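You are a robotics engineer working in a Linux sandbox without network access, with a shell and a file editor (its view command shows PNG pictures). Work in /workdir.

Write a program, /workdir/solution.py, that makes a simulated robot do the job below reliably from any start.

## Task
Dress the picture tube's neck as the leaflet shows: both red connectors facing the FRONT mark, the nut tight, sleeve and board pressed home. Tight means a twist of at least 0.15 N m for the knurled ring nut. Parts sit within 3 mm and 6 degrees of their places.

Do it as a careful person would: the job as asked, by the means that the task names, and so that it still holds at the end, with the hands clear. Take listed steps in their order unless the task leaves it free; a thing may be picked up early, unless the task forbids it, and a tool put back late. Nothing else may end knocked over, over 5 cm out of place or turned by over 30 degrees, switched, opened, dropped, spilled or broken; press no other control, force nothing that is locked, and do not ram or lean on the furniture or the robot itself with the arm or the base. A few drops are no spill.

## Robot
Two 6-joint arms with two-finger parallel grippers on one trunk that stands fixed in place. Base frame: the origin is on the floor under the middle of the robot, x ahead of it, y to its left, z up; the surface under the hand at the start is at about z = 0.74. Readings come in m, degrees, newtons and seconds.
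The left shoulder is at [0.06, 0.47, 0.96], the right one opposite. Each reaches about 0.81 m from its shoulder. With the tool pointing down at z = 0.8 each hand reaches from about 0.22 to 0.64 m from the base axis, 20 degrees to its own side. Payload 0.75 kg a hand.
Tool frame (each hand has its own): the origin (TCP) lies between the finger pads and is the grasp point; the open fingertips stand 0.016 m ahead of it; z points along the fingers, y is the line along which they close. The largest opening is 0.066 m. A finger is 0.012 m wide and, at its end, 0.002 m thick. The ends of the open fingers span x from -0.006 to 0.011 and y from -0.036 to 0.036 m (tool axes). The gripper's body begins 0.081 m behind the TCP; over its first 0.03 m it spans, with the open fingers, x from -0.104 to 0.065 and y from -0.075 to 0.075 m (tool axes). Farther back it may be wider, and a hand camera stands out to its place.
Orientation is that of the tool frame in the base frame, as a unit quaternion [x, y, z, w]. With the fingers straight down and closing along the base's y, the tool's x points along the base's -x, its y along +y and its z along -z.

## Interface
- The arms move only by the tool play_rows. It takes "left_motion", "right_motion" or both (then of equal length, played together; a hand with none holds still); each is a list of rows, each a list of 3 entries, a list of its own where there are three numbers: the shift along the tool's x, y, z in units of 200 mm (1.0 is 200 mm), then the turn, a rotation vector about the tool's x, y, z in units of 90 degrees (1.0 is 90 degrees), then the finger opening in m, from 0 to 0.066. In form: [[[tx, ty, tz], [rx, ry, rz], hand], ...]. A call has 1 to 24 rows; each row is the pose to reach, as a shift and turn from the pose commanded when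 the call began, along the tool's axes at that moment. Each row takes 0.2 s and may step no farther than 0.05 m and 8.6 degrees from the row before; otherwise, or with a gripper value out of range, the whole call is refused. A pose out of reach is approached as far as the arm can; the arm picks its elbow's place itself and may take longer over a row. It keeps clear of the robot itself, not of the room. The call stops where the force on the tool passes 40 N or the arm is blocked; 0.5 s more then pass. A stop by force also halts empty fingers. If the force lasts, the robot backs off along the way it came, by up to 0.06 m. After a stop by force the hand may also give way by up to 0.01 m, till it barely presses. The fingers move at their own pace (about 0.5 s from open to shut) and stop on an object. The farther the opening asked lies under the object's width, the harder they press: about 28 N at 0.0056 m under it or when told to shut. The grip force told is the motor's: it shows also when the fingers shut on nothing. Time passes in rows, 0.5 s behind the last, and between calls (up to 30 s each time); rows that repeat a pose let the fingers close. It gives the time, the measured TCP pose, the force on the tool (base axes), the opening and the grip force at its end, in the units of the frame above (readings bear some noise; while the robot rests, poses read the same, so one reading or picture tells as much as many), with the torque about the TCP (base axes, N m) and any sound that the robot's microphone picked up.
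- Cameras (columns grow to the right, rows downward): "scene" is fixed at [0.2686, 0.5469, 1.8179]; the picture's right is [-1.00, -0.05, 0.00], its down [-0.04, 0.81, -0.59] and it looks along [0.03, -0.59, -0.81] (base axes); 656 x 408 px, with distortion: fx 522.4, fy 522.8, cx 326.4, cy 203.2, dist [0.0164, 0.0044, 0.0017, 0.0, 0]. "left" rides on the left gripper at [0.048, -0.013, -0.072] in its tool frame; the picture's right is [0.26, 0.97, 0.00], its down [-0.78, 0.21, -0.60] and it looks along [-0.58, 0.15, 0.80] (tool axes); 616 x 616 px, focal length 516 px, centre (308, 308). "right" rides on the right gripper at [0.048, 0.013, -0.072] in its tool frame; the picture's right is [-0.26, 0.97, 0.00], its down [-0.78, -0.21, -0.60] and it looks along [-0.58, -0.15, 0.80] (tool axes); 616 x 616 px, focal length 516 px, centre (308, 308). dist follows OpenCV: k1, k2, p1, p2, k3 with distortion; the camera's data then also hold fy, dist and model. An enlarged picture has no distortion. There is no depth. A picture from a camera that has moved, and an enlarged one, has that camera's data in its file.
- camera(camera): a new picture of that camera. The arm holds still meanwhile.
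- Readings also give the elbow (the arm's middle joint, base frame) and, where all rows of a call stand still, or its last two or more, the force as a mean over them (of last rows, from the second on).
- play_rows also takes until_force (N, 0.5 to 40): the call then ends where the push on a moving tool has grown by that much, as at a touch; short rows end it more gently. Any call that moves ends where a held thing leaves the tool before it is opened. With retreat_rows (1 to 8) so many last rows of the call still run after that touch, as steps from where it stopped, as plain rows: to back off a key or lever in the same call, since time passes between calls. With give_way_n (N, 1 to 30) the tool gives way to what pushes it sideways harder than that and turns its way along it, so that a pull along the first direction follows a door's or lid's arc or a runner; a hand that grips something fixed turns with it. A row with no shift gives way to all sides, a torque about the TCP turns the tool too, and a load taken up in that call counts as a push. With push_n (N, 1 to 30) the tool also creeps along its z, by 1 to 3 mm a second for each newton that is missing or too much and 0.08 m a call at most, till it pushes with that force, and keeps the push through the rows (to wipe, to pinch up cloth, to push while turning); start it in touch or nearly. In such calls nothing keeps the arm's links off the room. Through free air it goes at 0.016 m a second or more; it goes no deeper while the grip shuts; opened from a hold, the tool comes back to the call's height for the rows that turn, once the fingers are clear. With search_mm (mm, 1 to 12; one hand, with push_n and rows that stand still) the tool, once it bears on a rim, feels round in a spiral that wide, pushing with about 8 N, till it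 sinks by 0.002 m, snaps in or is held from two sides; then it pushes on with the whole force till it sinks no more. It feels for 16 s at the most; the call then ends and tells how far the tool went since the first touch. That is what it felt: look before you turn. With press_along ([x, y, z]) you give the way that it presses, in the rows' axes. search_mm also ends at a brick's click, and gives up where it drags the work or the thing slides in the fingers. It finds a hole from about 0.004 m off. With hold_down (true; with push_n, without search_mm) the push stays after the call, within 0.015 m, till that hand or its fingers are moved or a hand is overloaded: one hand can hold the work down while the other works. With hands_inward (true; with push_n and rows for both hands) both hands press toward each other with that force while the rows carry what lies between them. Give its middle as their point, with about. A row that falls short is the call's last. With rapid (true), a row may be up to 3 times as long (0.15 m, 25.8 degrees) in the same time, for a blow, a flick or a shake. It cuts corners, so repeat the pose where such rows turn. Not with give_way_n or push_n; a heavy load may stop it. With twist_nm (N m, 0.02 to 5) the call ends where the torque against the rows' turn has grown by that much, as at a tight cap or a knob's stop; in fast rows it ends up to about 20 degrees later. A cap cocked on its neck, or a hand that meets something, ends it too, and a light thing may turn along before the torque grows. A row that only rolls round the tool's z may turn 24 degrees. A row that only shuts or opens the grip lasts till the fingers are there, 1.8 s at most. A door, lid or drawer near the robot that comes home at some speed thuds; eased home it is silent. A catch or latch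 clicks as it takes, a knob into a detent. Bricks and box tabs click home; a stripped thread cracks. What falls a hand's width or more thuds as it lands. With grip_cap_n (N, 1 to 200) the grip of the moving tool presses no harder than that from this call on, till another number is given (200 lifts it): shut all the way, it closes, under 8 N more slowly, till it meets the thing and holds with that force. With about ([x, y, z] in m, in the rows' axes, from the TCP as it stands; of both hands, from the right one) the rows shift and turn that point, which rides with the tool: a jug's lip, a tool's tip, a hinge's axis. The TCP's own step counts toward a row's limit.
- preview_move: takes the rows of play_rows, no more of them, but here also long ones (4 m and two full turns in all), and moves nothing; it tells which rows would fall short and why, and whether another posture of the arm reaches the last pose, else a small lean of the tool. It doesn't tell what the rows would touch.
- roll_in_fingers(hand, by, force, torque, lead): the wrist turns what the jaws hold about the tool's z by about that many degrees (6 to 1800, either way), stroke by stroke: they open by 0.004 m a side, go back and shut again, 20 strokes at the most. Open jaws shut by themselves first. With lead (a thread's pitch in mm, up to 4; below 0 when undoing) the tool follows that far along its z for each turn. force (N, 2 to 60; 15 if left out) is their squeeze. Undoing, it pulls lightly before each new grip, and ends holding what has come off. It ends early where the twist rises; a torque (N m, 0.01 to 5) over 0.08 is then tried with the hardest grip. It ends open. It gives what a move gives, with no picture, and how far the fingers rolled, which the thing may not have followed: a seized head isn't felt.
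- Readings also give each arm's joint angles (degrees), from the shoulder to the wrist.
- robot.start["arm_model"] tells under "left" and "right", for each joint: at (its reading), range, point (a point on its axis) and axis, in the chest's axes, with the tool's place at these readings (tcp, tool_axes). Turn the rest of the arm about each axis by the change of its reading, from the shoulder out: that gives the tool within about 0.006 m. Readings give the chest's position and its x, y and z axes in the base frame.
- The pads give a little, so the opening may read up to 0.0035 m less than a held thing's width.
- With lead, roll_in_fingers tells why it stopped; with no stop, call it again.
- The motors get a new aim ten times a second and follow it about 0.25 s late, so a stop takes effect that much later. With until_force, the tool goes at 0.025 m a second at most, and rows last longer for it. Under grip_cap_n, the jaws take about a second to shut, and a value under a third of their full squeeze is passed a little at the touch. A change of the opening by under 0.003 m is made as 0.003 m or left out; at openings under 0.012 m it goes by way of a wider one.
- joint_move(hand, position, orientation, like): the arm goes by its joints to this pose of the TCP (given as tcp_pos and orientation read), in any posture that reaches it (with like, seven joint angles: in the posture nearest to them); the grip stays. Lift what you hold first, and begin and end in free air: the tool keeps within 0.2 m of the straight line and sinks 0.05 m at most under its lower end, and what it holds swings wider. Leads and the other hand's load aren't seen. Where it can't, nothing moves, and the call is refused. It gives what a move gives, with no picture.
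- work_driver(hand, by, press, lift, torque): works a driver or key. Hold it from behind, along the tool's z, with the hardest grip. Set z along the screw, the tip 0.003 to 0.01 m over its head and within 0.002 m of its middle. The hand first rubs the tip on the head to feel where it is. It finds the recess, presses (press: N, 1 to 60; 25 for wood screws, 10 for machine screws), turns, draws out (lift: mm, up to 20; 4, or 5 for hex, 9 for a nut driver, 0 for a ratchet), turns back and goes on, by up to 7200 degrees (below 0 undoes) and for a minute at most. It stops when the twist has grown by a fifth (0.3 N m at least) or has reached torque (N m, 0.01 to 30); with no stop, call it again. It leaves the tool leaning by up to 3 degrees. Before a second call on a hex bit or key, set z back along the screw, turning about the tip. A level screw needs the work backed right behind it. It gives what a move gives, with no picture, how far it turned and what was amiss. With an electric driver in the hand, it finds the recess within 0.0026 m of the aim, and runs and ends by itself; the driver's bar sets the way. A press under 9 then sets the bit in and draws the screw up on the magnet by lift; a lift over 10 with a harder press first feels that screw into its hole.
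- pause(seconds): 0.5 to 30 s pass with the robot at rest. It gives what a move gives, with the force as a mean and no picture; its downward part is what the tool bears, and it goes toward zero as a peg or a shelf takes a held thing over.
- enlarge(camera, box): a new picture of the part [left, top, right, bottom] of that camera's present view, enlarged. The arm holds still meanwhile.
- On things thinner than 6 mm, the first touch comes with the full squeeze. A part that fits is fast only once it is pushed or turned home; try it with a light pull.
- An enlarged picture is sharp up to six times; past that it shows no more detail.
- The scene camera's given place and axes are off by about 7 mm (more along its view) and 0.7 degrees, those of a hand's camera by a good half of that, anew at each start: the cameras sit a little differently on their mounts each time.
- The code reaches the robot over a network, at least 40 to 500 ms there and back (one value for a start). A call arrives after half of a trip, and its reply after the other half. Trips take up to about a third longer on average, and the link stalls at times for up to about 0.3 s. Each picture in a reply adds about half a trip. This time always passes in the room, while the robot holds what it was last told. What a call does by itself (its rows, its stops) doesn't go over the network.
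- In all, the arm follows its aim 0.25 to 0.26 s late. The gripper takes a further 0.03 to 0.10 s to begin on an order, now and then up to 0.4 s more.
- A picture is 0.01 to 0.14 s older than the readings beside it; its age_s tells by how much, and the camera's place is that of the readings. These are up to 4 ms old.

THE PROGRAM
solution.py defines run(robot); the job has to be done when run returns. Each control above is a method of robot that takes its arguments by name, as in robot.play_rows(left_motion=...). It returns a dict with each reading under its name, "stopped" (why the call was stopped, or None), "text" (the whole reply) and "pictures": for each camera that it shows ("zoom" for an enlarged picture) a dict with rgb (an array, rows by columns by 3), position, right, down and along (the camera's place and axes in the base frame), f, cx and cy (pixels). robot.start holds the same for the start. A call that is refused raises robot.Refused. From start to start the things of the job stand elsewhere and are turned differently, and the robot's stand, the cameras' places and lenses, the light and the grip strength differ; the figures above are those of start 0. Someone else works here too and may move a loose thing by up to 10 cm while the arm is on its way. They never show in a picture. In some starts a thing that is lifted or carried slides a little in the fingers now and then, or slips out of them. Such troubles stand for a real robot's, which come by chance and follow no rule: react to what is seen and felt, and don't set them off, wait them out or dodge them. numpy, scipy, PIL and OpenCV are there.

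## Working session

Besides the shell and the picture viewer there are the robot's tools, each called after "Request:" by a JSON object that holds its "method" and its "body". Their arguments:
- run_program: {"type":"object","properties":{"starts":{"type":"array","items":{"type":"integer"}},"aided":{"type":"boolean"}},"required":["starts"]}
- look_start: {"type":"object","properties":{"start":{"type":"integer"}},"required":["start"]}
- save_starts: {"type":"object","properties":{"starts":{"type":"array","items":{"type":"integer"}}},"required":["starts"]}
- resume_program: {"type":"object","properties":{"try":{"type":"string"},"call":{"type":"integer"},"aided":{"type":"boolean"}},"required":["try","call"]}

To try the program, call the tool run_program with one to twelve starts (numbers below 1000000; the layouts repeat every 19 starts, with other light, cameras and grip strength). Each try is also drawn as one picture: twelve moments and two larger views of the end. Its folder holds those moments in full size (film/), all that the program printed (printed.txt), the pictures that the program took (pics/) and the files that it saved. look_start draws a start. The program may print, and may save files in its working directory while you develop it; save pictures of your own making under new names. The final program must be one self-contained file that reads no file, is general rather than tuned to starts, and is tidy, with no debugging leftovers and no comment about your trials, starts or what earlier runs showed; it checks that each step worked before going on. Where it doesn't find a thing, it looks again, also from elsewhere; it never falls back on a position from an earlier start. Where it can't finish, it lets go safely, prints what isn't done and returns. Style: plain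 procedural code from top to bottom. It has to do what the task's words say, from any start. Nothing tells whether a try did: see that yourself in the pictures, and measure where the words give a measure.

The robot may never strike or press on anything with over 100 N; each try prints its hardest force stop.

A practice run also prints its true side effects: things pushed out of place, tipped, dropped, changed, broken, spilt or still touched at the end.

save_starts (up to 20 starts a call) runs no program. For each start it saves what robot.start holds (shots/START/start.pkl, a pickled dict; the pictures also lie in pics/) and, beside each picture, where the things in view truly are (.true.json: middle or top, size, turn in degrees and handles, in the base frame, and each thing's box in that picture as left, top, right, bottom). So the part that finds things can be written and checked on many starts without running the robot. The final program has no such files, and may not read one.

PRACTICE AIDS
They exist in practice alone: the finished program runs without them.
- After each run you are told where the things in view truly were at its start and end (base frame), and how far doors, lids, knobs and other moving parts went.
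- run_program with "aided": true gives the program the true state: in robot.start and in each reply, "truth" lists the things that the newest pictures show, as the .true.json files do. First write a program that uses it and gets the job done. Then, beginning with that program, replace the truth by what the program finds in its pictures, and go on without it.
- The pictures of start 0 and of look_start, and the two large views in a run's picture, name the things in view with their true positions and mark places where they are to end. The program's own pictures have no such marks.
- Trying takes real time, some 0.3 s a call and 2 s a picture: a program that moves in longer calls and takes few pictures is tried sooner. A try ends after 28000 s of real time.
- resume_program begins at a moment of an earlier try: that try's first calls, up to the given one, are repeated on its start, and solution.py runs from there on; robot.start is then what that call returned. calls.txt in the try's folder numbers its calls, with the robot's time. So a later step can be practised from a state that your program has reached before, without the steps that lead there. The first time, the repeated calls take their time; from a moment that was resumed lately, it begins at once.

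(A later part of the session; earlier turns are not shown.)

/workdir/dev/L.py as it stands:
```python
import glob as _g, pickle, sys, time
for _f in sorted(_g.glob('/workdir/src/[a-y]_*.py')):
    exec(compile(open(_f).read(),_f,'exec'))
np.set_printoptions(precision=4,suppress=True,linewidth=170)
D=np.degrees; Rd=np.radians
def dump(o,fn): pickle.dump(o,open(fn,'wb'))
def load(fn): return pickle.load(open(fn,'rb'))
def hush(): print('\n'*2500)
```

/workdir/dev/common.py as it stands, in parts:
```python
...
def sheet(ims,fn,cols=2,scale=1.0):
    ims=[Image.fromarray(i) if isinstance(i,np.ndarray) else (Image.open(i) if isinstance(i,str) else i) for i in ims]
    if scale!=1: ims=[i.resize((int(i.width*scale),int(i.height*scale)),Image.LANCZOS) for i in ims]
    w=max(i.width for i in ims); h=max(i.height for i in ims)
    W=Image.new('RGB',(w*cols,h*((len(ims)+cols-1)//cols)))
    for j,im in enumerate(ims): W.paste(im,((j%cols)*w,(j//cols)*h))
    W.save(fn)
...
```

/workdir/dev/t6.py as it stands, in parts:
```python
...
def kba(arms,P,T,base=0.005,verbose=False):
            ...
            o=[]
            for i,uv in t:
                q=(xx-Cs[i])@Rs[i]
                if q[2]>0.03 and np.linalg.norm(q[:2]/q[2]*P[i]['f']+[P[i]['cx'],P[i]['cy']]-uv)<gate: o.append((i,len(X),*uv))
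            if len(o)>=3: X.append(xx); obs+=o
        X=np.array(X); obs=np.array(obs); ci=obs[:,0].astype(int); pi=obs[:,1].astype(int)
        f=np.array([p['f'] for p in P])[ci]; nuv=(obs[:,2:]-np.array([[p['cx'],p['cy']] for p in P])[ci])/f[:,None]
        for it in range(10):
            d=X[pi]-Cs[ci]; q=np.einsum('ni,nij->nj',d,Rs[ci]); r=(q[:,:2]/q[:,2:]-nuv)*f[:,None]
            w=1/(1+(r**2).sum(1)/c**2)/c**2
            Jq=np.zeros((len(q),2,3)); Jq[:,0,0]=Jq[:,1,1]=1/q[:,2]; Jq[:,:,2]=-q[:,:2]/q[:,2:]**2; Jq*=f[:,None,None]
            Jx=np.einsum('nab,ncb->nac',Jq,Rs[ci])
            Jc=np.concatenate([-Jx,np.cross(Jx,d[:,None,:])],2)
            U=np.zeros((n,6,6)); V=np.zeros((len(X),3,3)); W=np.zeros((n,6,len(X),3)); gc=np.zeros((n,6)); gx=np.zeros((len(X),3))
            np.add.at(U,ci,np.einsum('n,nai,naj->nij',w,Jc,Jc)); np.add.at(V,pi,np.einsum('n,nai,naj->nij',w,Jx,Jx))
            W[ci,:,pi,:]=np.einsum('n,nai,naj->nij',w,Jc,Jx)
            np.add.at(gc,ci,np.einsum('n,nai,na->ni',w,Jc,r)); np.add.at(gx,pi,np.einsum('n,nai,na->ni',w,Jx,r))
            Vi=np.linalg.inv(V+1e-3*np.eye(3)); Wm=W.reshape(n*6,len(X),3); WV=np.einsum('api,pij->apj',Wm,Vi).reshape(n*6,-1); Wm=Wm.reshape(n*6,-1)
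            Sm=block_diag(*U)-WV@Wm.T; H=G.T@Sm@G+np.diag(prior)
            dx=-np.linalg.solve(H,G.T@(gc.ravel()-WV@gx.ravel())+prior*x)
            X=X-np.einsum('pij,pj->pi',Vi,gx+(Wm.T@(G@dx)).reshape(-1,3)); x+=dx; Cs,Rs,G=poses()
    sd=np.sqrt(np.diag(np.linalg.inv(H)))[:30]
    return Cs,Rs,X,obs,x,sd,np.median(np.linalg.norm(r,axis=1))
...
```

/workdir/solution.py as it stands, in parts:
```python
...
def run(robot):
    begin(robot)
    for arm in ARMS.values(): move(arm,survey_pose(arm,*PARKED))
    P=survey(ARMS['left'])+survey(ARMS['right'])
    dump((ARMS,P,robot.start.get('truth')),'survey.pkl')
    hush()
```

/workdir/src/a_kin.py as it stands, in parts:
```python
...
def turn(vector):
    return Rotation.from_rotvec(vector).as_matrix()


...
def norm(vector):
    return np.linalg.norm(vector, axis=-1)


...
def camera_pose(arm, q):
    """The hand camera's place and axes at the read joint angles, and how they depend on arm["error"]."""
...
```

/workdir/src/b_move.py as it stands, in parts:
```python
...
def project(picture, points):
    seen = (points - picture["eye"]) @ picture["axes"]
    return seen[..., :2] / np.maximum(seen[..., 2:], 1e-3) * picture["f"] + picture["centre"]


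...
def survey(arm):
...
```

Request:
{"method": "run_program", "body": {"starts": [29,30,31,32,33,34,35,36,37], "aided": true}}

```text
start 29: the program ran to its end; ended at 73 s after 44 calls; force stops 0; side effects: none; picture: runs/010_start29/film.png
truly, at the start (base frame, m): deflection yoke middle [0.482, -0.102, 0.763], turned 124.0 degrees; purity ring middle [0.368, -0.388, 0.76], turned -98.0 degrees; four-pole ring middle [0.419, -0.264, 0.76], turned -133.0 degrees; six-pole ring middle [0.393, -0.326, 0.76], turned -108.0 degrees; magnet sleeve middle [0.511, 0.055, 0.756], turned -116.0 degrees; knurled ring nut middle [0.268, -0.266, 0.745], turned 175.0 degrees; neck board middle [0.234, 0.044, 0.754], turned -119.0 degrees; peg board middle [0.396, -0.327, 0.752], turned -113.0 degrees
truly, at the end (base frame, m): deflection yoke middle [0.482, -0.102, 0.763], turned 124.0 degrees; purity ring middle [0.368, -0.388, 0.76], turned -98.0 degrees; four-pole ring middle [0.419, -0.264, 0.76], turned -133.0 degrees; six-pole ring middle [0.393, -0.326, 0.76], turned -108.0 degrees; magnet sleeve middle [0.511, 0.055, 0.756], turned -116.0 degrees; knurled ring nut middle [0.268, -0.266, 0.745], turned 175.0 degrees; neck board middle [0.234, 0.044, 0.754], turned -119.0 degrees; peg board middle [0.396, -0.327, 0.752], turned -113.0 degrees

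start 30: the program ran to its end; ended at 70 s after 44 calls; force stops 0; side effects: none; picture: runs/010_start30/film.png
truly, at the start (base frame, m): deflection yoke middle [0.505, 0.081, 0.763], turned 83.0 degrees; purity ring middle [0.551, -0.428, 0.76], turned -69.0 degrees; four-pole ring middle [0.538, -0.294, 0.76], turned -104.0 degrees; six-pole ring middle [0.544, -0.361, 0.76], turned -79.0 degrees; magnet sleeve middle [0.545, 0.245, 0.756], turned -61.0 degrees; knurled ring nut middle [0.523, -0.206, 0.745], turned 29.0 degrees; neck board middle [0.366, 0.072, 0.754], turned -131.0 degrees
truly, at the end (base frame, m): deflection yoke middle [0.505, 0.081, 0.763], turned 83.0 degrees; purity ring middle [0.551, -0.428, 0.76], turned -69.0 degrees; four-pole ring middle [0.538, -0.294, 0.76], turned -104.0 degrees; six-pole ring middle [0.544, -0.361, 0.76], turned -79.0 degrees; magnet sleeve middle [0.545, 0.245, 0.756], turned -61.0 degrees; knurled ring nut middle [0.523, -0.206, 0.745], turned 29.0 degrees; neck board middle [0.366, 0.072, 0.754], turned -131.0 degrees

start 31: the program ran to its end; ended at 73 s after 44 calls; force stops 0; side effects: none; picture: runs/010_start31/film.png
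truly, at the start (base frame, m): deflection yoke middle [0.501, -0.043, 0.763], turned 48.0 degrees; purity ring middle [0.475, -0.324, 0.76], turned -87.0 degrees; four-pole ring middle [0.502, -0.193, 0.76], turned -122.0 degrees; six-pole ring middle [0.489, -0.259, 0.76], turned -97.0 degrees; magnet sleeve middle [0.364, 0.238, 0.756], turned -32.0 degrees; knurled ring nut middle [0.351, -0.147, 0.745], turned 146.0 degrees; neck board middle [0.25, 0.109, 0.754], turned 179.0 degrees; peg board middle [0.492, -0.259, 0.752], turned -102.0 degrees
truly, at the end (base frame, m): deflection yoke middle [0.501, -0.043, 0.763], turned 48.0 degrees; purity ring middle [0.475, -0.324, 0.76], turned -87.0 degrees; four-pole ring middle [0.502, -0.193, 0.76], turned -122.0 degrees; six-pole ring middle [0.489, -0.259, 0.76], turned -97.0 degrees; magnet sleeve middle [0.364, 0.238, 0.756], turned -32.0 degrees; knurled ring nut middle [0.351, -0.147, 0.745], turned 146.0 degrees; neck board middle [0.25, 0.109, 0.754], turned 179.0 degrees

start 32: the program ran to its end; ended at 79 s after 44 calls; force stops 0; side effects: none; picture: runs/010_start32/film.png
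truly, at the start (base frame, m): deflection yoke middle [0.415, 0.09, 0.763], turned 56.0 degrees; purity ring middle [0.429, -0.404, 0.76], turned -86.0 degrees; four-pole ring middle [0.454, -0.272, 0.76], turned -121.0 degrees; six-pole ring middle [0.442, -0.338, 0.76], turned -96.0 degrees; magnet sleeve middle [0.256, 0.155, 0.756], turned -112.0 degrees; knurled ring nut middle [0.322, -0.274, 0.745], turned 107.0 degrees; neck board middle [0.252, 0.075, 0.754], turned -93.0 degrees; peg board middle [0.445, -0.339, 0.752], turned -101.0 degrees
truly, at the end (base frame, m): deflection yoke middle [0.415, 0.09, 0.763], turned 56.0 degrees; purity ring middle [0.429, -0.404, 0.76], turned -86.0 degrees; four-pole ring middle [0.454, -0.272, 0.76], turned -121.0 degrees; six-pole ring middle [0.442, -0.338, 0.76], turned -96.0 degrees; magnet sleeve middle [0.256, 0.155, 0.756], turned -112.0 degrees; knurled ring nut middle [0.322, -0.274, 0.745], turned 107.0 degrees; peg board middle [0.445, -0.339, 0.752], turned -101.0 degrees

start 33: the program ran to its end; ended at 75 s after 44 calls; force stops 0; side effects: none; picture: runs/010_start33/film.png
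truly, at the start (base frame, m): deflection yoke middle [0.536, -0.193, 0.763], turned 84.0 degrees; purity ring middle [0.502, -0.419, 0.76], turned -66.0 degrees; four-pole ring middle [0.481, -0.287, 0.76], turned -101.0 degrees; six-pole ring middle [0.492, -0.354, 0.76], turned -76.0 degrees; magnet sleeve middle [0.523, 0.198, 0.756], turned 30.0 degrees; knurled ring nut middle [0.267, -0.242, 0.745], turned -120.0 degrees; neck board middle [0.3, 0.175, 0.754], turned -125.0 degrees
truly, at the end (base frame, m): deflection yoke middle [0.536, -0.193, 0.763], turned 84.0 degrees; purity ring middle [0.502, -0.419, 0.76], turned -66.0 degrees; six-pole ring middle [0.492, -0.354, 0.76], turned -76.0 degrees; magnet sleeve middle [0.523, 0.198, 0.756], turned 30.0 degrees; knurled ring nut middle [0.267, -0.242, 0.745], turned -120.0 degrees; neck board middle [0.3, 0.175, 0.754], turned -125.0 degrees; peg board middle [0.495, -0.353, 0.752], turned -81.0 degrees

start 34: the program ran to its end; ended at 89 s after 44 calls; force stops 0; side effects: none; picture: runs/010_start34/film.png
truly, at the start (base frame, m): deflection yoke middle [0.317, 0.271, 0.763], turned 91.0 degrees; purity ring middle [0.438, -0.444, 0.76], turned -61.0 degrees; four-pole ring middle [0.405, -0.314, 0.76], turned -96.0 degrees; six-pole ring middle [0.421, -0.379, 0.76], turned -71.0 degrees; magnet sleeve middle [0.37, 0.103, 0.756], turned 8.0 degrees; knurled ring nut middle [0.244, -0.316, 0.745], turned 44.0 degrees; neck board middle [0.298, 0.025, 0.754], turned -84.0 degrees
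truly, at the end (base frame, m): deflection yoke middle [0.317, 0.271, 0.763], turned 91.0 degrees; purity ring middle [0.438, -0.444, 0.76], turned -61.0 degrees; four-pole ring middle [0.405, -0.314, 0.76], turned -96.0 degrees; six-pole ring middle [0.421, -0.379, 0.76], turned -71.0 degrees; magnet sleeve middle [0.37, 0.103, 0.756], turned 8.0 degrees; knurled ring nut middle [0.244, -0.316, 0.745], turned 44.0 degrees; neck board middle [0.298, 0.025, 0.754], turned -84.0 degrees; peg board middle [0.424, -0.378, 0.752], turned -76.0 degrees

start 35: the program ran to its end; ended at 80 s after 44 calls; force stops 0; side effects: none; picture: runs/010_start35/film.png
truly, at the start (base frame, m): deflection yoke middle [0.44, 0.05, 0.763], turned -158.0 degrees; purity ring middle [0.391, -0.406, 0.76], turned -78.0 degrees; four-pole ring middle [0.397, -0.272, 0.76], turned -113.0 degrees; six-pole ring middle [0.394, -0.34, 0.76], turned -88.0 degrees; magnet sleeve middle [0.399, 0.132, 0.756], turned -97.0 degrees; knurled ring nut middle [0.235, -0.318, 0.745], turned -86.0 degrees; neck board middle [0.299, 0.143, 0.754], turned -129.0 degrees; peg board middle [0.397, -0.34, 0.752], turned -93.0 degrees
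truly, at the end (base frame, m): deflection yoke middle [0.44, 0.05, 0.763], turned -158.0 degrees; purity ring middle [0.391, -0.406, 0.76], turned -78.0 degrees; four-pole ring middle [0.397, -0.272, 0.76], turned -113.0 degrees; six-pole ring middle [0.394, -0.34, 0.76], turned -88.0 degrees; magnet sleeve middle [0.399, 0.132, 0.756], turned -97.0 degrees; knurled ring nut middle [0.235, -0.318, 0.745], turned -86.0 degrees; neck board middle [0.299, 0.143, 0.754], turned -129.0 degrees; peg board middle [0.397, -0.34, 0.752], turned -93.0 degrees

start 36: the program ran to its end; ended at 72 s after 44 calls; force stops 0; side effects: none; picture: runs/010_start36/film.png
truly, at the start (base frame, m): deflection yoke middle [0.502, -0.156, 0.763], turned -23.0 degrees; purity ring middle [0.414, -0.393, 0.76], turned -110.0 degrees; four-pole ring middle [0.491, -0.283, 0.76], turned -145.0 degrees; six-pole ring middle [0.452, -0.338, 0.76], turned -120.0 degrees; magnet sleeve middle [0.416, 0.013, 0.756], turned -111.0 degrees; knurled ring nut middle [0.3, -0.328, 0.745], turned -165.0 degrees; neck board middle [0.267, -0.035, 0.754], turned -96.0 degrees; peg board middle [0.455, -0.34, 0.752], turned -125.0 degrees; leaflet middle [0.69, -0.207, 0.873], turned -88.0 degrees
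truly, at the end (base frame, m): deflection yoke middle [0.502, -0.156, 0.763], turned -23.0 degrees; purity ring middle [0.414, -0.393, 0.76], turned -110.0 degrees; four-pole ring middle [0.491, -0.283, 0.76], turned -145.0 degrees; six-pole ring middle [0.452, -0.338, 0.76], turned -120.0 degrees; magnet sleeve middle [0.416, 0.013, 0.756], turned -111.0 degrees; knurled ring nut middle [0.3, -0.328, 0.745], turned -165.0 degrees; neck board middle [0.267, -0.035, 0.754], turned -96.0 degrees; peg board middle [0.455, -0.34, 0.752], turned -125.0 degrees

start 37: the program ran to its end; ended at 85 s after 44 calls; force stops 0; side effects: none; picture: runs/010_start37/film.png
truly, at the start (base frame, m): deflection yoke middle [0.336, 0.135, 0.763], turned 151.0 degrees; purity ring middle [0.46, -0.357, 0.76], turned -73.0 degrees; four-pole ring middle [0.455, -0.223, 0.76], turned -108.0 degrees; six-pole ring middle [0.457, -0.291, 0.76], turned -83.0 degrees; magnet sleeve middle [0.513, 0.193, 0.756], turned -89.0 degrees; knurled ring nut middle [0.356, -0.161, 0.745], turned -16.0 degrees; neck board middle [0.356, 0.277, 0.754], turned -104.0 degrees
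truly, at the end (base frame, m): deflection yoke middle [0.336, 0.135, 0.763], turned 151.0 degrees; purity ring middle [0.46, -0.357, 0.76], turned -73.0 degrees; four-pole ring middle [0.455, -0.223, 0.76], turned -108.0 degrees; six-pole ring middle [0.457, -0.291, 0.76], turned -83.0 degrees; magnet sleeve middle [0.513, 0.193, 0.756], turned -89.0 degrees; knurled ring nut middle [0.356, -0.161, 0.745], turned -16.0 degrees; neck board middle [0.356, 0.277, 0.754], turned -104.0 degrees; peg board middle [0.461, -0.29, 0.752], turned -88.0 degrees
```

```bash
cd /workdir/dev; python -c "
from L import *
from common import sheet
A,P,T=load('../runs/009_start23/survey.pkl')
sheet([p['rgb'] for p in P],'../pics/a.png',5,0.45)
"
```

```text
(no output)
```

View /workdir/pics/a.png

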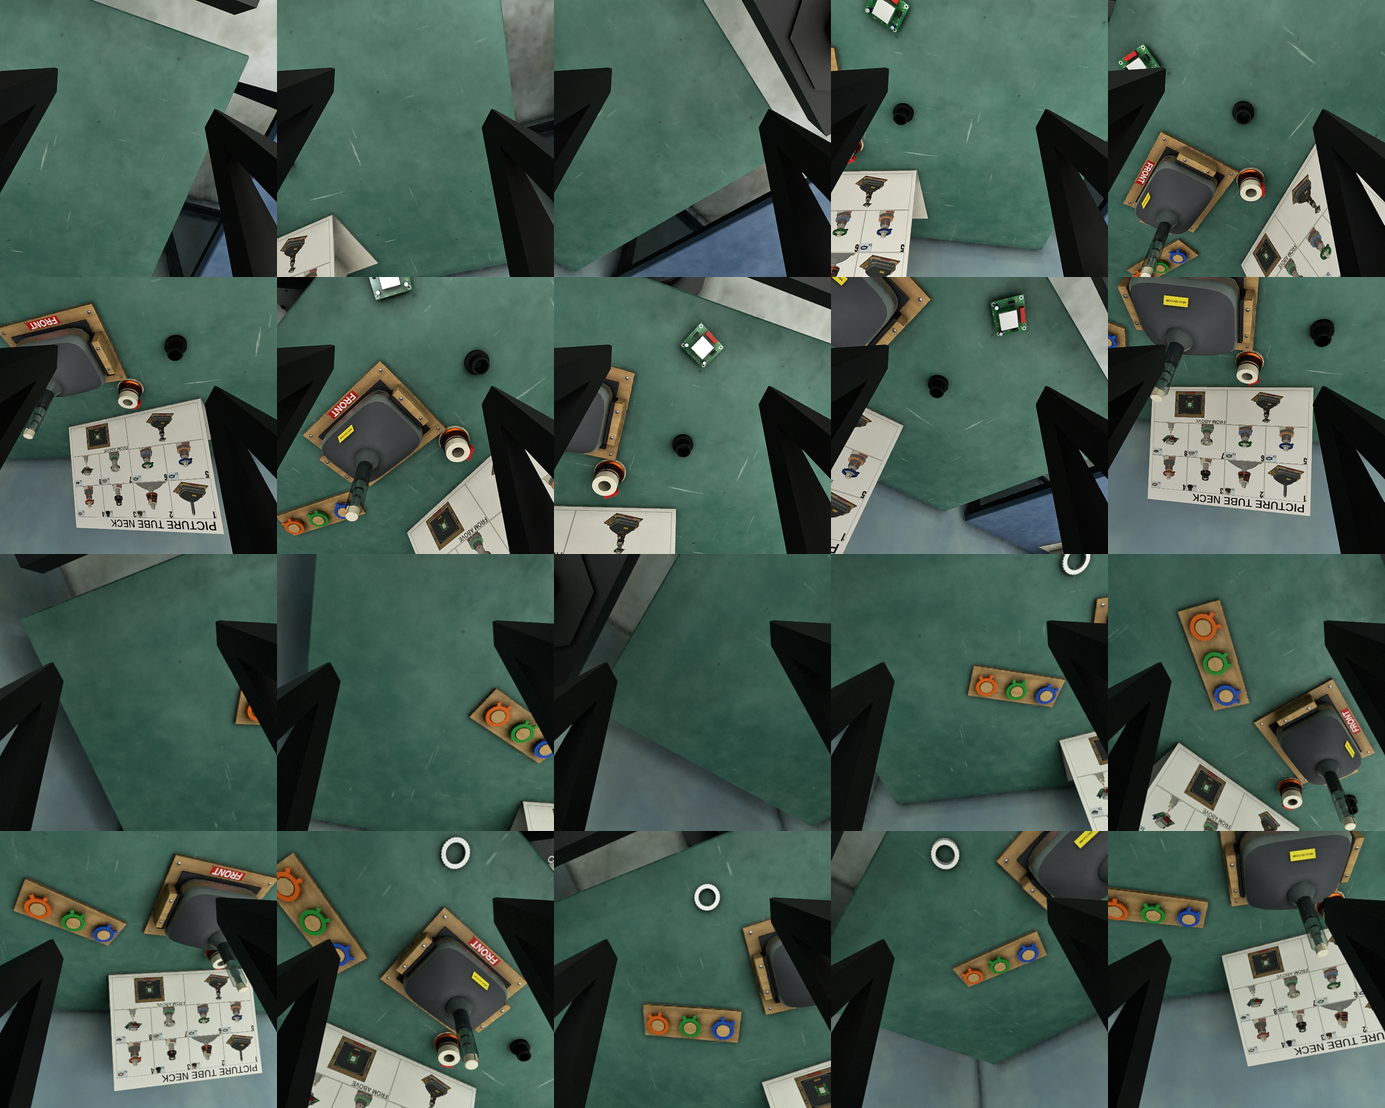

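```bash
cd /workdir/src && cat > c_cal.py <<'EOF'


# ---------------------------------------------------------------- calibrating both arms from their own pictures

def landmarks(pictures):
    """Rows of (picture, landmark, u, v) for the marks that three or more pictures share."""
    sift, matcher, parent = cv2.SIFT_create(1500, contrastThreshold=0.015, enable_precise_upscale=True), cv2.BFMatcher(), {}

    def root(key):
        while parent.setdefault(key, key) != key:
            key = parent[key]
        return key

    for picture in pictures:
        if "spots" not in picture:
            spots, looks = sift.detectAndCompute(cv2.cvtColor(picture["rgb"], cv2.COLOR_RGB2GRAY), None)
            picture["spots"] = (np.array([s.pt for s in spots]).reshape(-1, 2) + 0.5 - picture["centre"]) / picture["f"]
            picture["looks"] = np.sqrt(looks / looks.sum(1, keepdims=True)) if len(spots) > 15 else None
            picture["matches"] = {}
    for (i, a), (j, b) in itertools.combinations(enumerate(pictures), 2):
        if j not in a["matches"]:
            a["matches"][j] = []
            if a["looks"] is None or b["looks"] is None:
                continue
            pairs = np.array([(m.queryIdx, m.trainIdx) for m, n in matcher.knnMatch(a["looks"], b["looks"], k=2)
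                              if m.distance < 0.75 * n.distance], int).reshape(-1, 2)
            pairs = pairs[norm(a["spots"][pairs[:, 0]] - b["spots"][pairs[:, 1]]) > 2 / a["f"]]
            if len(pairs) >= 14:
                agree = cv2.findEssentialMat(a["spots"][pairs[:, 0]], b["spots"][pairs[:, 1]], np.eye(3), cv2.RANSAC, 0.999, 1 / a["f"])[1]
                if agree is not None and agree.sum() >= 13:
                    a["matches"][j] = pairs[agree.ravel() > 0].tolist()
        for m, n in a["matches"][j]:
            parent[root((i, m))] = root((j, n))
    groups = {}
    for key in list(parent):
        groups.setdefault(root(key), []).append(key)
    shared = [g for g in groups.values() if len(g) >= 3 and len({i for i, _ in g}) == len(g)]
    return np.array([(i, k, *pictures[i]["spots"][m]) for k, g in enumerate(shared) for i, m in g]).reshape(-1, 4)


def summed(index, values, count):
    total = np.zeros((count,) + values.shape[1:])
    np.add.at(total, index, values)
    return total


def calibrate(pictures):
    """Bundle adjustment of each arm's errors. Returns the landmarks' places."""
    rows, n, focal = landmarks(pictures), len(pictures), pictures[0]["f"]
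    if len(rows) < 150:
        raise RuntimeError("the cameras see too little to calibrate the arms")
    spread = np.r_[np.radians([0.5, 0.5, 0.5, 4, 4, 4]), [0.004] * 3, np.radians([0.4] * 3), [0.004] * 3]
    prior = np.r_[spread, spread, np.tile([0.0002] * 3 + [np.radians(0.03)] * 3, n)] ** -2
    x = np.r_[ARMS[HANDS[0]]["error"], ARMS[HANDS[1]]["error"], np.zeros(6 * n)]

    def cameras():
        chain = np.c_[np.zeros((6 * n, 30)), np.eye(6 * n)]
        for k, hand in enumerate(HANDS):
            ARMS[hand]["error"] = x[15 * k:15 * k + 15].copy()
        for i, picture in enumerate(pictures):
            k, own = HANDS.index(picture["arm"]["name"]), x[30 + 6 * i:36 + 6 * i]
            eye, axes, chain[6 * i:6 * i + 6, 15 * k:15 * k + 15] = camera_pose(picture["arm"], picture["joints"])
            picture["eye"], picture["axes"] = eye + own[:3], turn(own[3:]) @ axes
        return np.array([p["eye"] for p in pictures]), np.array([p["axes"] for p in pictures]), chain

    eyes, axes, chain = cameras()
    for gate, scale in ((90, 15), (30, 5), (10, 2), (3, 0.6), (1.2, 0.3)):
        view, mark, uv = rows[:, 0].astype(int), rows[:, 1].astype(int), rows[:, 2:]
        rays = np.einsum("nij,nj->ni", axes[view], np.c_[uv, np.ones(len(uv))])
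        across = np.eye(3) - np.einsum("ni,nj->nij", rays, rays) / norm(rays)[:, None, None] ** 2
        A = summed(mark, across, mark[-1] + 1)
        points = np.linalg.solve(A + 1e-9 * np.eye(3), summed(mark, across @ eyes[view][..., None], len(A)))[..., 0]
        seen = np.einsum("ni,nij->nj", points[mark] - eyes[view], axes[view])
        good = (np.linalg.eigvalsh(A)[:, 0] > 0.01) & (np.abs(points[:, 2] - 0.85) < 0.25)
        good = good[mark] & (seen[:, 2] > 0.03) & (norm(seen[:, :2] / seen[:, 2:] - uv) * focal < gate)
        good &= np.bincount(mark, good)[mark] >= 3
        kept, mark = np.unique(mark[good], return_inverse=True)
        view, uv, points = view[good], uv[good], points[kept]
        if len(points) < 30:
            raise RuntimeError("the pictures do not agree well enough to calibrate the arms")
        for _ in range(6):
            d = points[mark] - eyes[view]
            seen = np.einsum("ni,nij->nj", d, axes[view])
            miss = (seen[:, :2] / seen[:, 2:] - uv) * focal
            weight = (scale ** 2 + norm(miss) ** 2) ** -0.5
            lens = np.concatenate([np.broadcast_to(np.eye(2), (len(d), 2, 2)), -(seen[:, :2] / seen[:, 2:])[..., None]], 2)
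            by_point = lens @ axes[view].transpose(0, 2, 1) * (focal * weight / seen[:, 2])[:, None, None]
            J = np.concatenate([-by_point, np.cross(by_point, d[:, None]), by_point, (miss * weight[:, None])[..., None]], 2)
            H = J.transpose(0, 2, 1) @ J
            of_view, of_point = summed(view, H, n), summed(mark, H, len(points))
            mixed = np.zeros((n, 6, len(points), 3))
            mixed[view, :, mark] = H[:, :6, 6:9]
            mixed = mixed.reshape(6 * n, len(points), 3)
            loose = np.linalg.inv(of_point[:, 6:9, 6:9] + 1e-3 * np.eye(3))
            spent = np.einsum("api,pij->apj", mixed, loose).reshape(6 * n, -1)
            reduced = block_diag(*of_view[:, :6, :6]) - spent @ mixed.reshape(6 * n, -1).T
            pull = of_view[:, :6, 9].ravel() - spent @ of_point[:, 6:9, 9].ravel()
            step = -np.linalg.solve(chain.T @ reduced @ chain + np.diag(prior), chain.T @ pull + prior * x)
            points -= np.einsum("pij,pj->pi", loose, of_point[:, 6:9, 9] + np.einsum("api,a->pi", mixed, chain @ step))
            x += step
            eyes, axes, chain = cameras()
    return points
EOF
cd ../dev; cat > u1.py <<'EOF'
from L import *
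import glob,os
from multiprocessing import Pool
SC=np.r_[[180/np.pi]*6,[1000]*3,[180/np.pi]*3,[1000]*3]
def one(run):
    cv2.setNumThreads(1)
    A,P,T=load(run+'/survey.pkl'); ARMS.clear(); ARMS.update(A)
    t=time.time(); X=calibrate(P); t=time.time()-t
    Y=X[(X[:,2]<0.76)&(X[:,2]>0.72)]
    dump((A,P,T,X),run+'/cal.pkl')
    np.set_printoptions(precision=1)
    return '%s n=%d t=%.0f table %.4f\n  %s\n  %s'%(run[-7:],len(X),t,np.median(Y[:,2]),A['right']['error']*SC,A['left']['error']*SC)
if __name__=='__main__':
    for o in Pool(2).map(one,sorted(glob.glob('../runs/009_*')+glob.glob('../runs/010_*'))): print(o)
EOF
OMP_NUM_THREADS=1 python u1.py
```

```text
start19 n=246 t=6 table 0.7419
  [ 0.2 -0.1 -0.2 -2.3  0.8 -1.8  0.3 -0.1 -0.4 -0.1  0.2 -0.  -0.2  1.  -1.2]
  [-0.1 -0.  -0.3 -1.2 -1.4  1.1  2.9  0.  -0.5  0.   0.3  0.   0.2 -1.   1.2]
start20 n=542 t=7 table 0.7474
  [ 0.3  0.   0.2 -1.9  2.1  1.  -4.3  1.6  2.   0.3  0.1 -0.   2.6  0.9 -1.2]
  [-0.9  0.7 -0.4  2.  -0.1 -0.9  5.  -4.8 -5.8  0.1  0.1  0.  -2.6 -0.9  1.2]
start21 n=573 t=8 table 0.7476
  [ 0.2  0.3 -0.2 -0.3  0.2  3.3 -1.8 -0.5  2.3  0.5 -0.   0.   0.3 -0.4  0.1]
  [-0.3  0.3  0.1  0.9 -0.1  2.3 -1.5 -1.7 -7.1 -0.4  0.1  0.  -0.3  0.4 -0.1]
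start22 n=450 t=5 table 0.7469
  [-0.8  0.3 -0.1  2.6  2.2 -0.7  2.2  1.9 -0.2  0.2  0.3 -0.   5.9  0.4  1.3]
  [-0.7  0.3 -0.1  2.6 -1.4  0.4  3.2  1.7 -4.1  0.2  0.2 -0.  -5.9 -0.4 -1.3]
start23 n=551 t=7 table 0.7475
  [-0.2 -0.3  0.2  0.5  0.7  4.8 -2.9  0.2  3.8 -0.2  0.1  0.  -0.2 -0.4 -0.4]
  [ 0.2 -0.4  0.2 -1.   0.7 -2.9 -1.2  1.6  1.2  0.2  0.  -0.   0.2  0.4  0.4]
start24 n=448 t=8 table 0.7411
  [ 0.6  0.  -0.4 -1.6  0.7  0.9  3.7  0.3 -6.3 -0.4 -0.4  0.   1.3  1.2 -0.9]
  [-0.9  0.1 -0.1  3.  -0.1  1.1  5.2 -0.8 -2.3  0.   0.   0.  -1.3 -1.2  0.9]
start25 n=466 t=7 table 0.7504
  [-0.2 -0.3 -0.1 -0.1  0.9 -0.9  2.4  0.6  2.8 -0.1 -0.  -0.   2.2 -0.9 -0.3]
  [-0.3 -0.5  0.1  0.1 -2.2 -1.2 -0.8 -1.2 -1.1 -0.2  0.5  0.  -2.2  0.9  0.3]
start26 n=417 t=7 table 0.7493
  [-0.2 -0.  -0.4  0.9 -0.9 -0.5  7.   1.3 -5.1  0.2 -0.1 -0.   1.6  0.9 -0.2]
  [-0.2 -0.1 -0.2  1.3 -1.6  3.5 -2.   6.3  5.3 -0.   0.1 -0.  -1.6 -0.9  0.2]
start27 n=563 t=9 table 0.7484
  [-0.2 -0.3  0.2  0.8 -0.8  2.6  0.3  2.5 -0.3 -0.3 -0.2  0.  -1.2 -1.5  0.1]
  [ 0.5 -0.3 -0.  -1.7  0.9  0.9  0.7  3.6  1.3  0.1  0.1 -0.   1.2  1.5 -0.1]
start28 n=342 t=7 table 0.7489
  [ 0.5 -0.1 -0.1 -2.8  2.  -4.5 -3.3 -0.9  5.6 -0.2  0.2 -0.   3.2  2.6 -1.8]
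  [-1.4  0.6 -0.1  2.8 -2.  -1.  -1.6  1.1  2.8 -0.1  0.4 -0.  -3.2 -2.6  1.8]
start29 n=544 t=7 table 0.7432
  [ 0.1  0.5 -0.2 -0.8 -0.1 -1.4  0.7  2.3 -5.6  0.4 -0.3 -0.  -1.6  0.3  0.3]
  [ 0.3  0.3 -0.3 -1.1  1.1 -0.1  2.   1.3 -0.8  0.1  0.3 -0.   1.6 -0.3 -0.3]
start30 n=698 t=10 table 0.7479
  [-0.6 -0.1  0.2  1.2  0.4 -2.7 -0.8 -1.3  1.4  0.   0.2 -0.   1.7 -0.3  0. ]
  [ 0.1  0.  -0.4 -1.  -0.3 -2.7 -1.5 -2.6 -0.3 -0.3 -0.1 -0.  -1.7  0.3 -0. ]
start31 n=460 t=5 table 0.7392
  [ 0.2  0.2  0.1  2.  -2.5 -2.   1.2  3.2 -0.4  0.1 -0.2 -0.   1.2  0.3  1.9]
  [-0.5  0.2 -0.2  3.6  0.6 -1.5  0.7  0.2 -1.3  0.2 -0.4 -0.  -1.2 -0.3 -1.9]
start32 n=573 t=10 table 0.7382
  [-0.6  0.3  0.2  1.2  1.2  1.3  4.2  0.9 -6.6 -0.3 -0.2  0.   5.   0.5  1.2]
  [-0.7  0.4 -0.2  1.4 -2.4 -1.1  2.7  1.7 -1.7  0.3 -0.2 -0.  -5.  -0.5 -1.2]
start33 n=549 t=7 table 0.7474
  [-0.1 -0.   0.   0.6  2.6 -3.2  0.5 -2.2  5.9  0.2  0.1 -0.   1.4 -0.3  1.1]
  [-0.3  0.1  0.   0.8  1.4  1.3 -0.9 -5.9 -1.7  0.3 -0.3  0.1 -1.4  0.3 -1.1]
start34 n=433 t=6 table 0.7416
  [-0.1 -0.1 -0.   1.5  0.8  6.1  0.5  2.6 -2.2  0.4 -0.4  0.   2.1 -0.2  1. ]
  [-0.5 -0.2 -0.3  2.8  1.9  0.6  4.5 -3.6 -1.1  0.1 -0.3  0.  -2.1  0.2 -1. ]
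start35 n=490 t=9 table 0.7479
  [-0.7  0.2  0.1  4.9 -0.5 -1.1  0.6  0.7 -4.4 -0.2 -0.4 -0.   4.2 -0.   3.3]
  [-0.4  0.2 -0.1  4.   1.5  0.4  2.1 -2.8  5.   0.1  0.1  0.  -4.2  0.  -3.3]
start36 n=204 t=4 table 0.7488
  [ 0.4  0.4 -0.3  0.1 -0.3  0.2 -0.4  0.7 -0.2 -0.   0.3 -0.  -1.3 -1.3  0.9]
  [-0.1  0.1 -0.3  1.3  1.5 -0.  -5.2  1.5  1.  -0.2  0.3 -0.   1.3  1.3 -0.9]
start37 n=632 t=9 table 0.7483
  [ 0.7 -0.1 -0.1 -2.4 -1.7  2.   0.6  1.  -2.2  0.   0.   0.  -6.2  0.6 -2. ]
  [ 0.9 -0.4  0.5 -2.4  0.9  0.2  0.9 -2.5 -0.2 -0.1 -0.1  0.   6.2 -0.6  2. ]
```

```bash
cd /workdir/dev; cat > u2.py <<'EOF'
from L import *
import glob
from common import sheet
def top_view(pic,c,z,r=0.05,res=0.0005):
    a=np.arange(-r,r,res); X,Y=np.meshgrid(a,a)
    uv=(project(pic,np.stack([c[0]+X,c[1]+Y,0*X+z],-1))-0.5).astype(np.float32)
    return cv2.remap(pic['rgb'],uv[...,0],uv[...,1],cv2.INTER_LINEAR)
ims=[]
for run in sorted(glob.glob('../runs/009_*')+glob.glob('../runs/010_*')):
    A,P,T,X=load(run+'/cal.pkl')
    col=[]
    for x in X:
        cs=[]
        for p in P:
            u=project(p,x)
            if (u>8).all() and (u<608).all(): cs.append(np.median(p['rgb'][int(u[1])-7:int(u[1])+8,int(u[0])-7:int(u[0])+8].reshape(-1,3),0))
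        col.append(np.median(cs,0) if cs else [0,0,0])
    col=np.array(col); g=(col[:,1]>col[:,0]*1.25)&(col[:,2]>col[:,0]*1.05)&(X[:,2]<0.77)
    Y=X[g]; z=np.median(Y[:,2]); m=np.abs(Y[:,2]-z)<0.004
    k=np.linalg.lstsq(np.c_[Y[m,:2]-[0.42,-0.1],np.ones(m.sum())],Y[m,2],rcond=None)[0]
    print(run[-7:],g.sum(),m.sum(),'%.4f'%z,D(k[:2]).round(2),np.median(col[g],0))
    for t in T[:7]:
        c=np.array(t['centre']); zt=t['foot_top_z'][1]+z-0.74
        best=min(P,key=lambda p:norm(project(p,c)-[308,200]))
        ims.append(top_view(best,c,zt,0.04,0.0008))
sheet(ims,'../pics/a.png',14,1)
EOF
python u2.py
```

```text
start19 30 29 0.7409 [-0.09  0.21] [58.  91.5 79. ]
start20 41 24 0.7393 [0.03 0.13] [39. 72. 56.]
start21 28 18 0.7384 [-0.43 -0.14] [55. 86. 73.]
start22 46 40 0.7390 [-0.15 -0.22] [57.5 90.5 77.5]
start23 94 86 0.7420 [0.33 0.12] [62.5  95.75 82.5 ]
start24 39 38 0.7410 [ 0.07 -0.  ] [52.5 77.5 69. ]
start25 37 24 0.7450 [0.39 0.09] [56. 96. 86.]
start26 62 36 0.7426 [0.03 0.11] [40. 71. 64.]
start27 52 47 0.7405 [ 0.1  -0.02] [ 70.  106.   89.5]
start28 21 19 0.7414 [-0.07  0.16] [63. 95. 82.]
start29 41 36 0.7379 [-0.09  0.07] [60.5 89.  79.5]
start30 114 91 0.7406 [0.06 0.08] [57.  92.  80.5]
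start31 93 85 0.7389 [-0.17 -0.15] [56.5 86.5 73. ]
start32 63 62 0.7374 [-0.36 -0.02] [44. 73. 65.]
start33 67 60 0.7391 [ 0.06 -0.11] [53. 84. 71.]
start34 58 56 0.7412 [ 0.11 -0.07] [45.5 72.5 68.5]
start35 38 34 0.7396 [-0.14 -0.32] [50.  83.  76.5]
start36 5 3 0.7395 [-2.75 -0.23] [43.  66.  57.5]
start37 70 50 0.7420 [-0.03  0.17] [50.  89.5 77. ]
```

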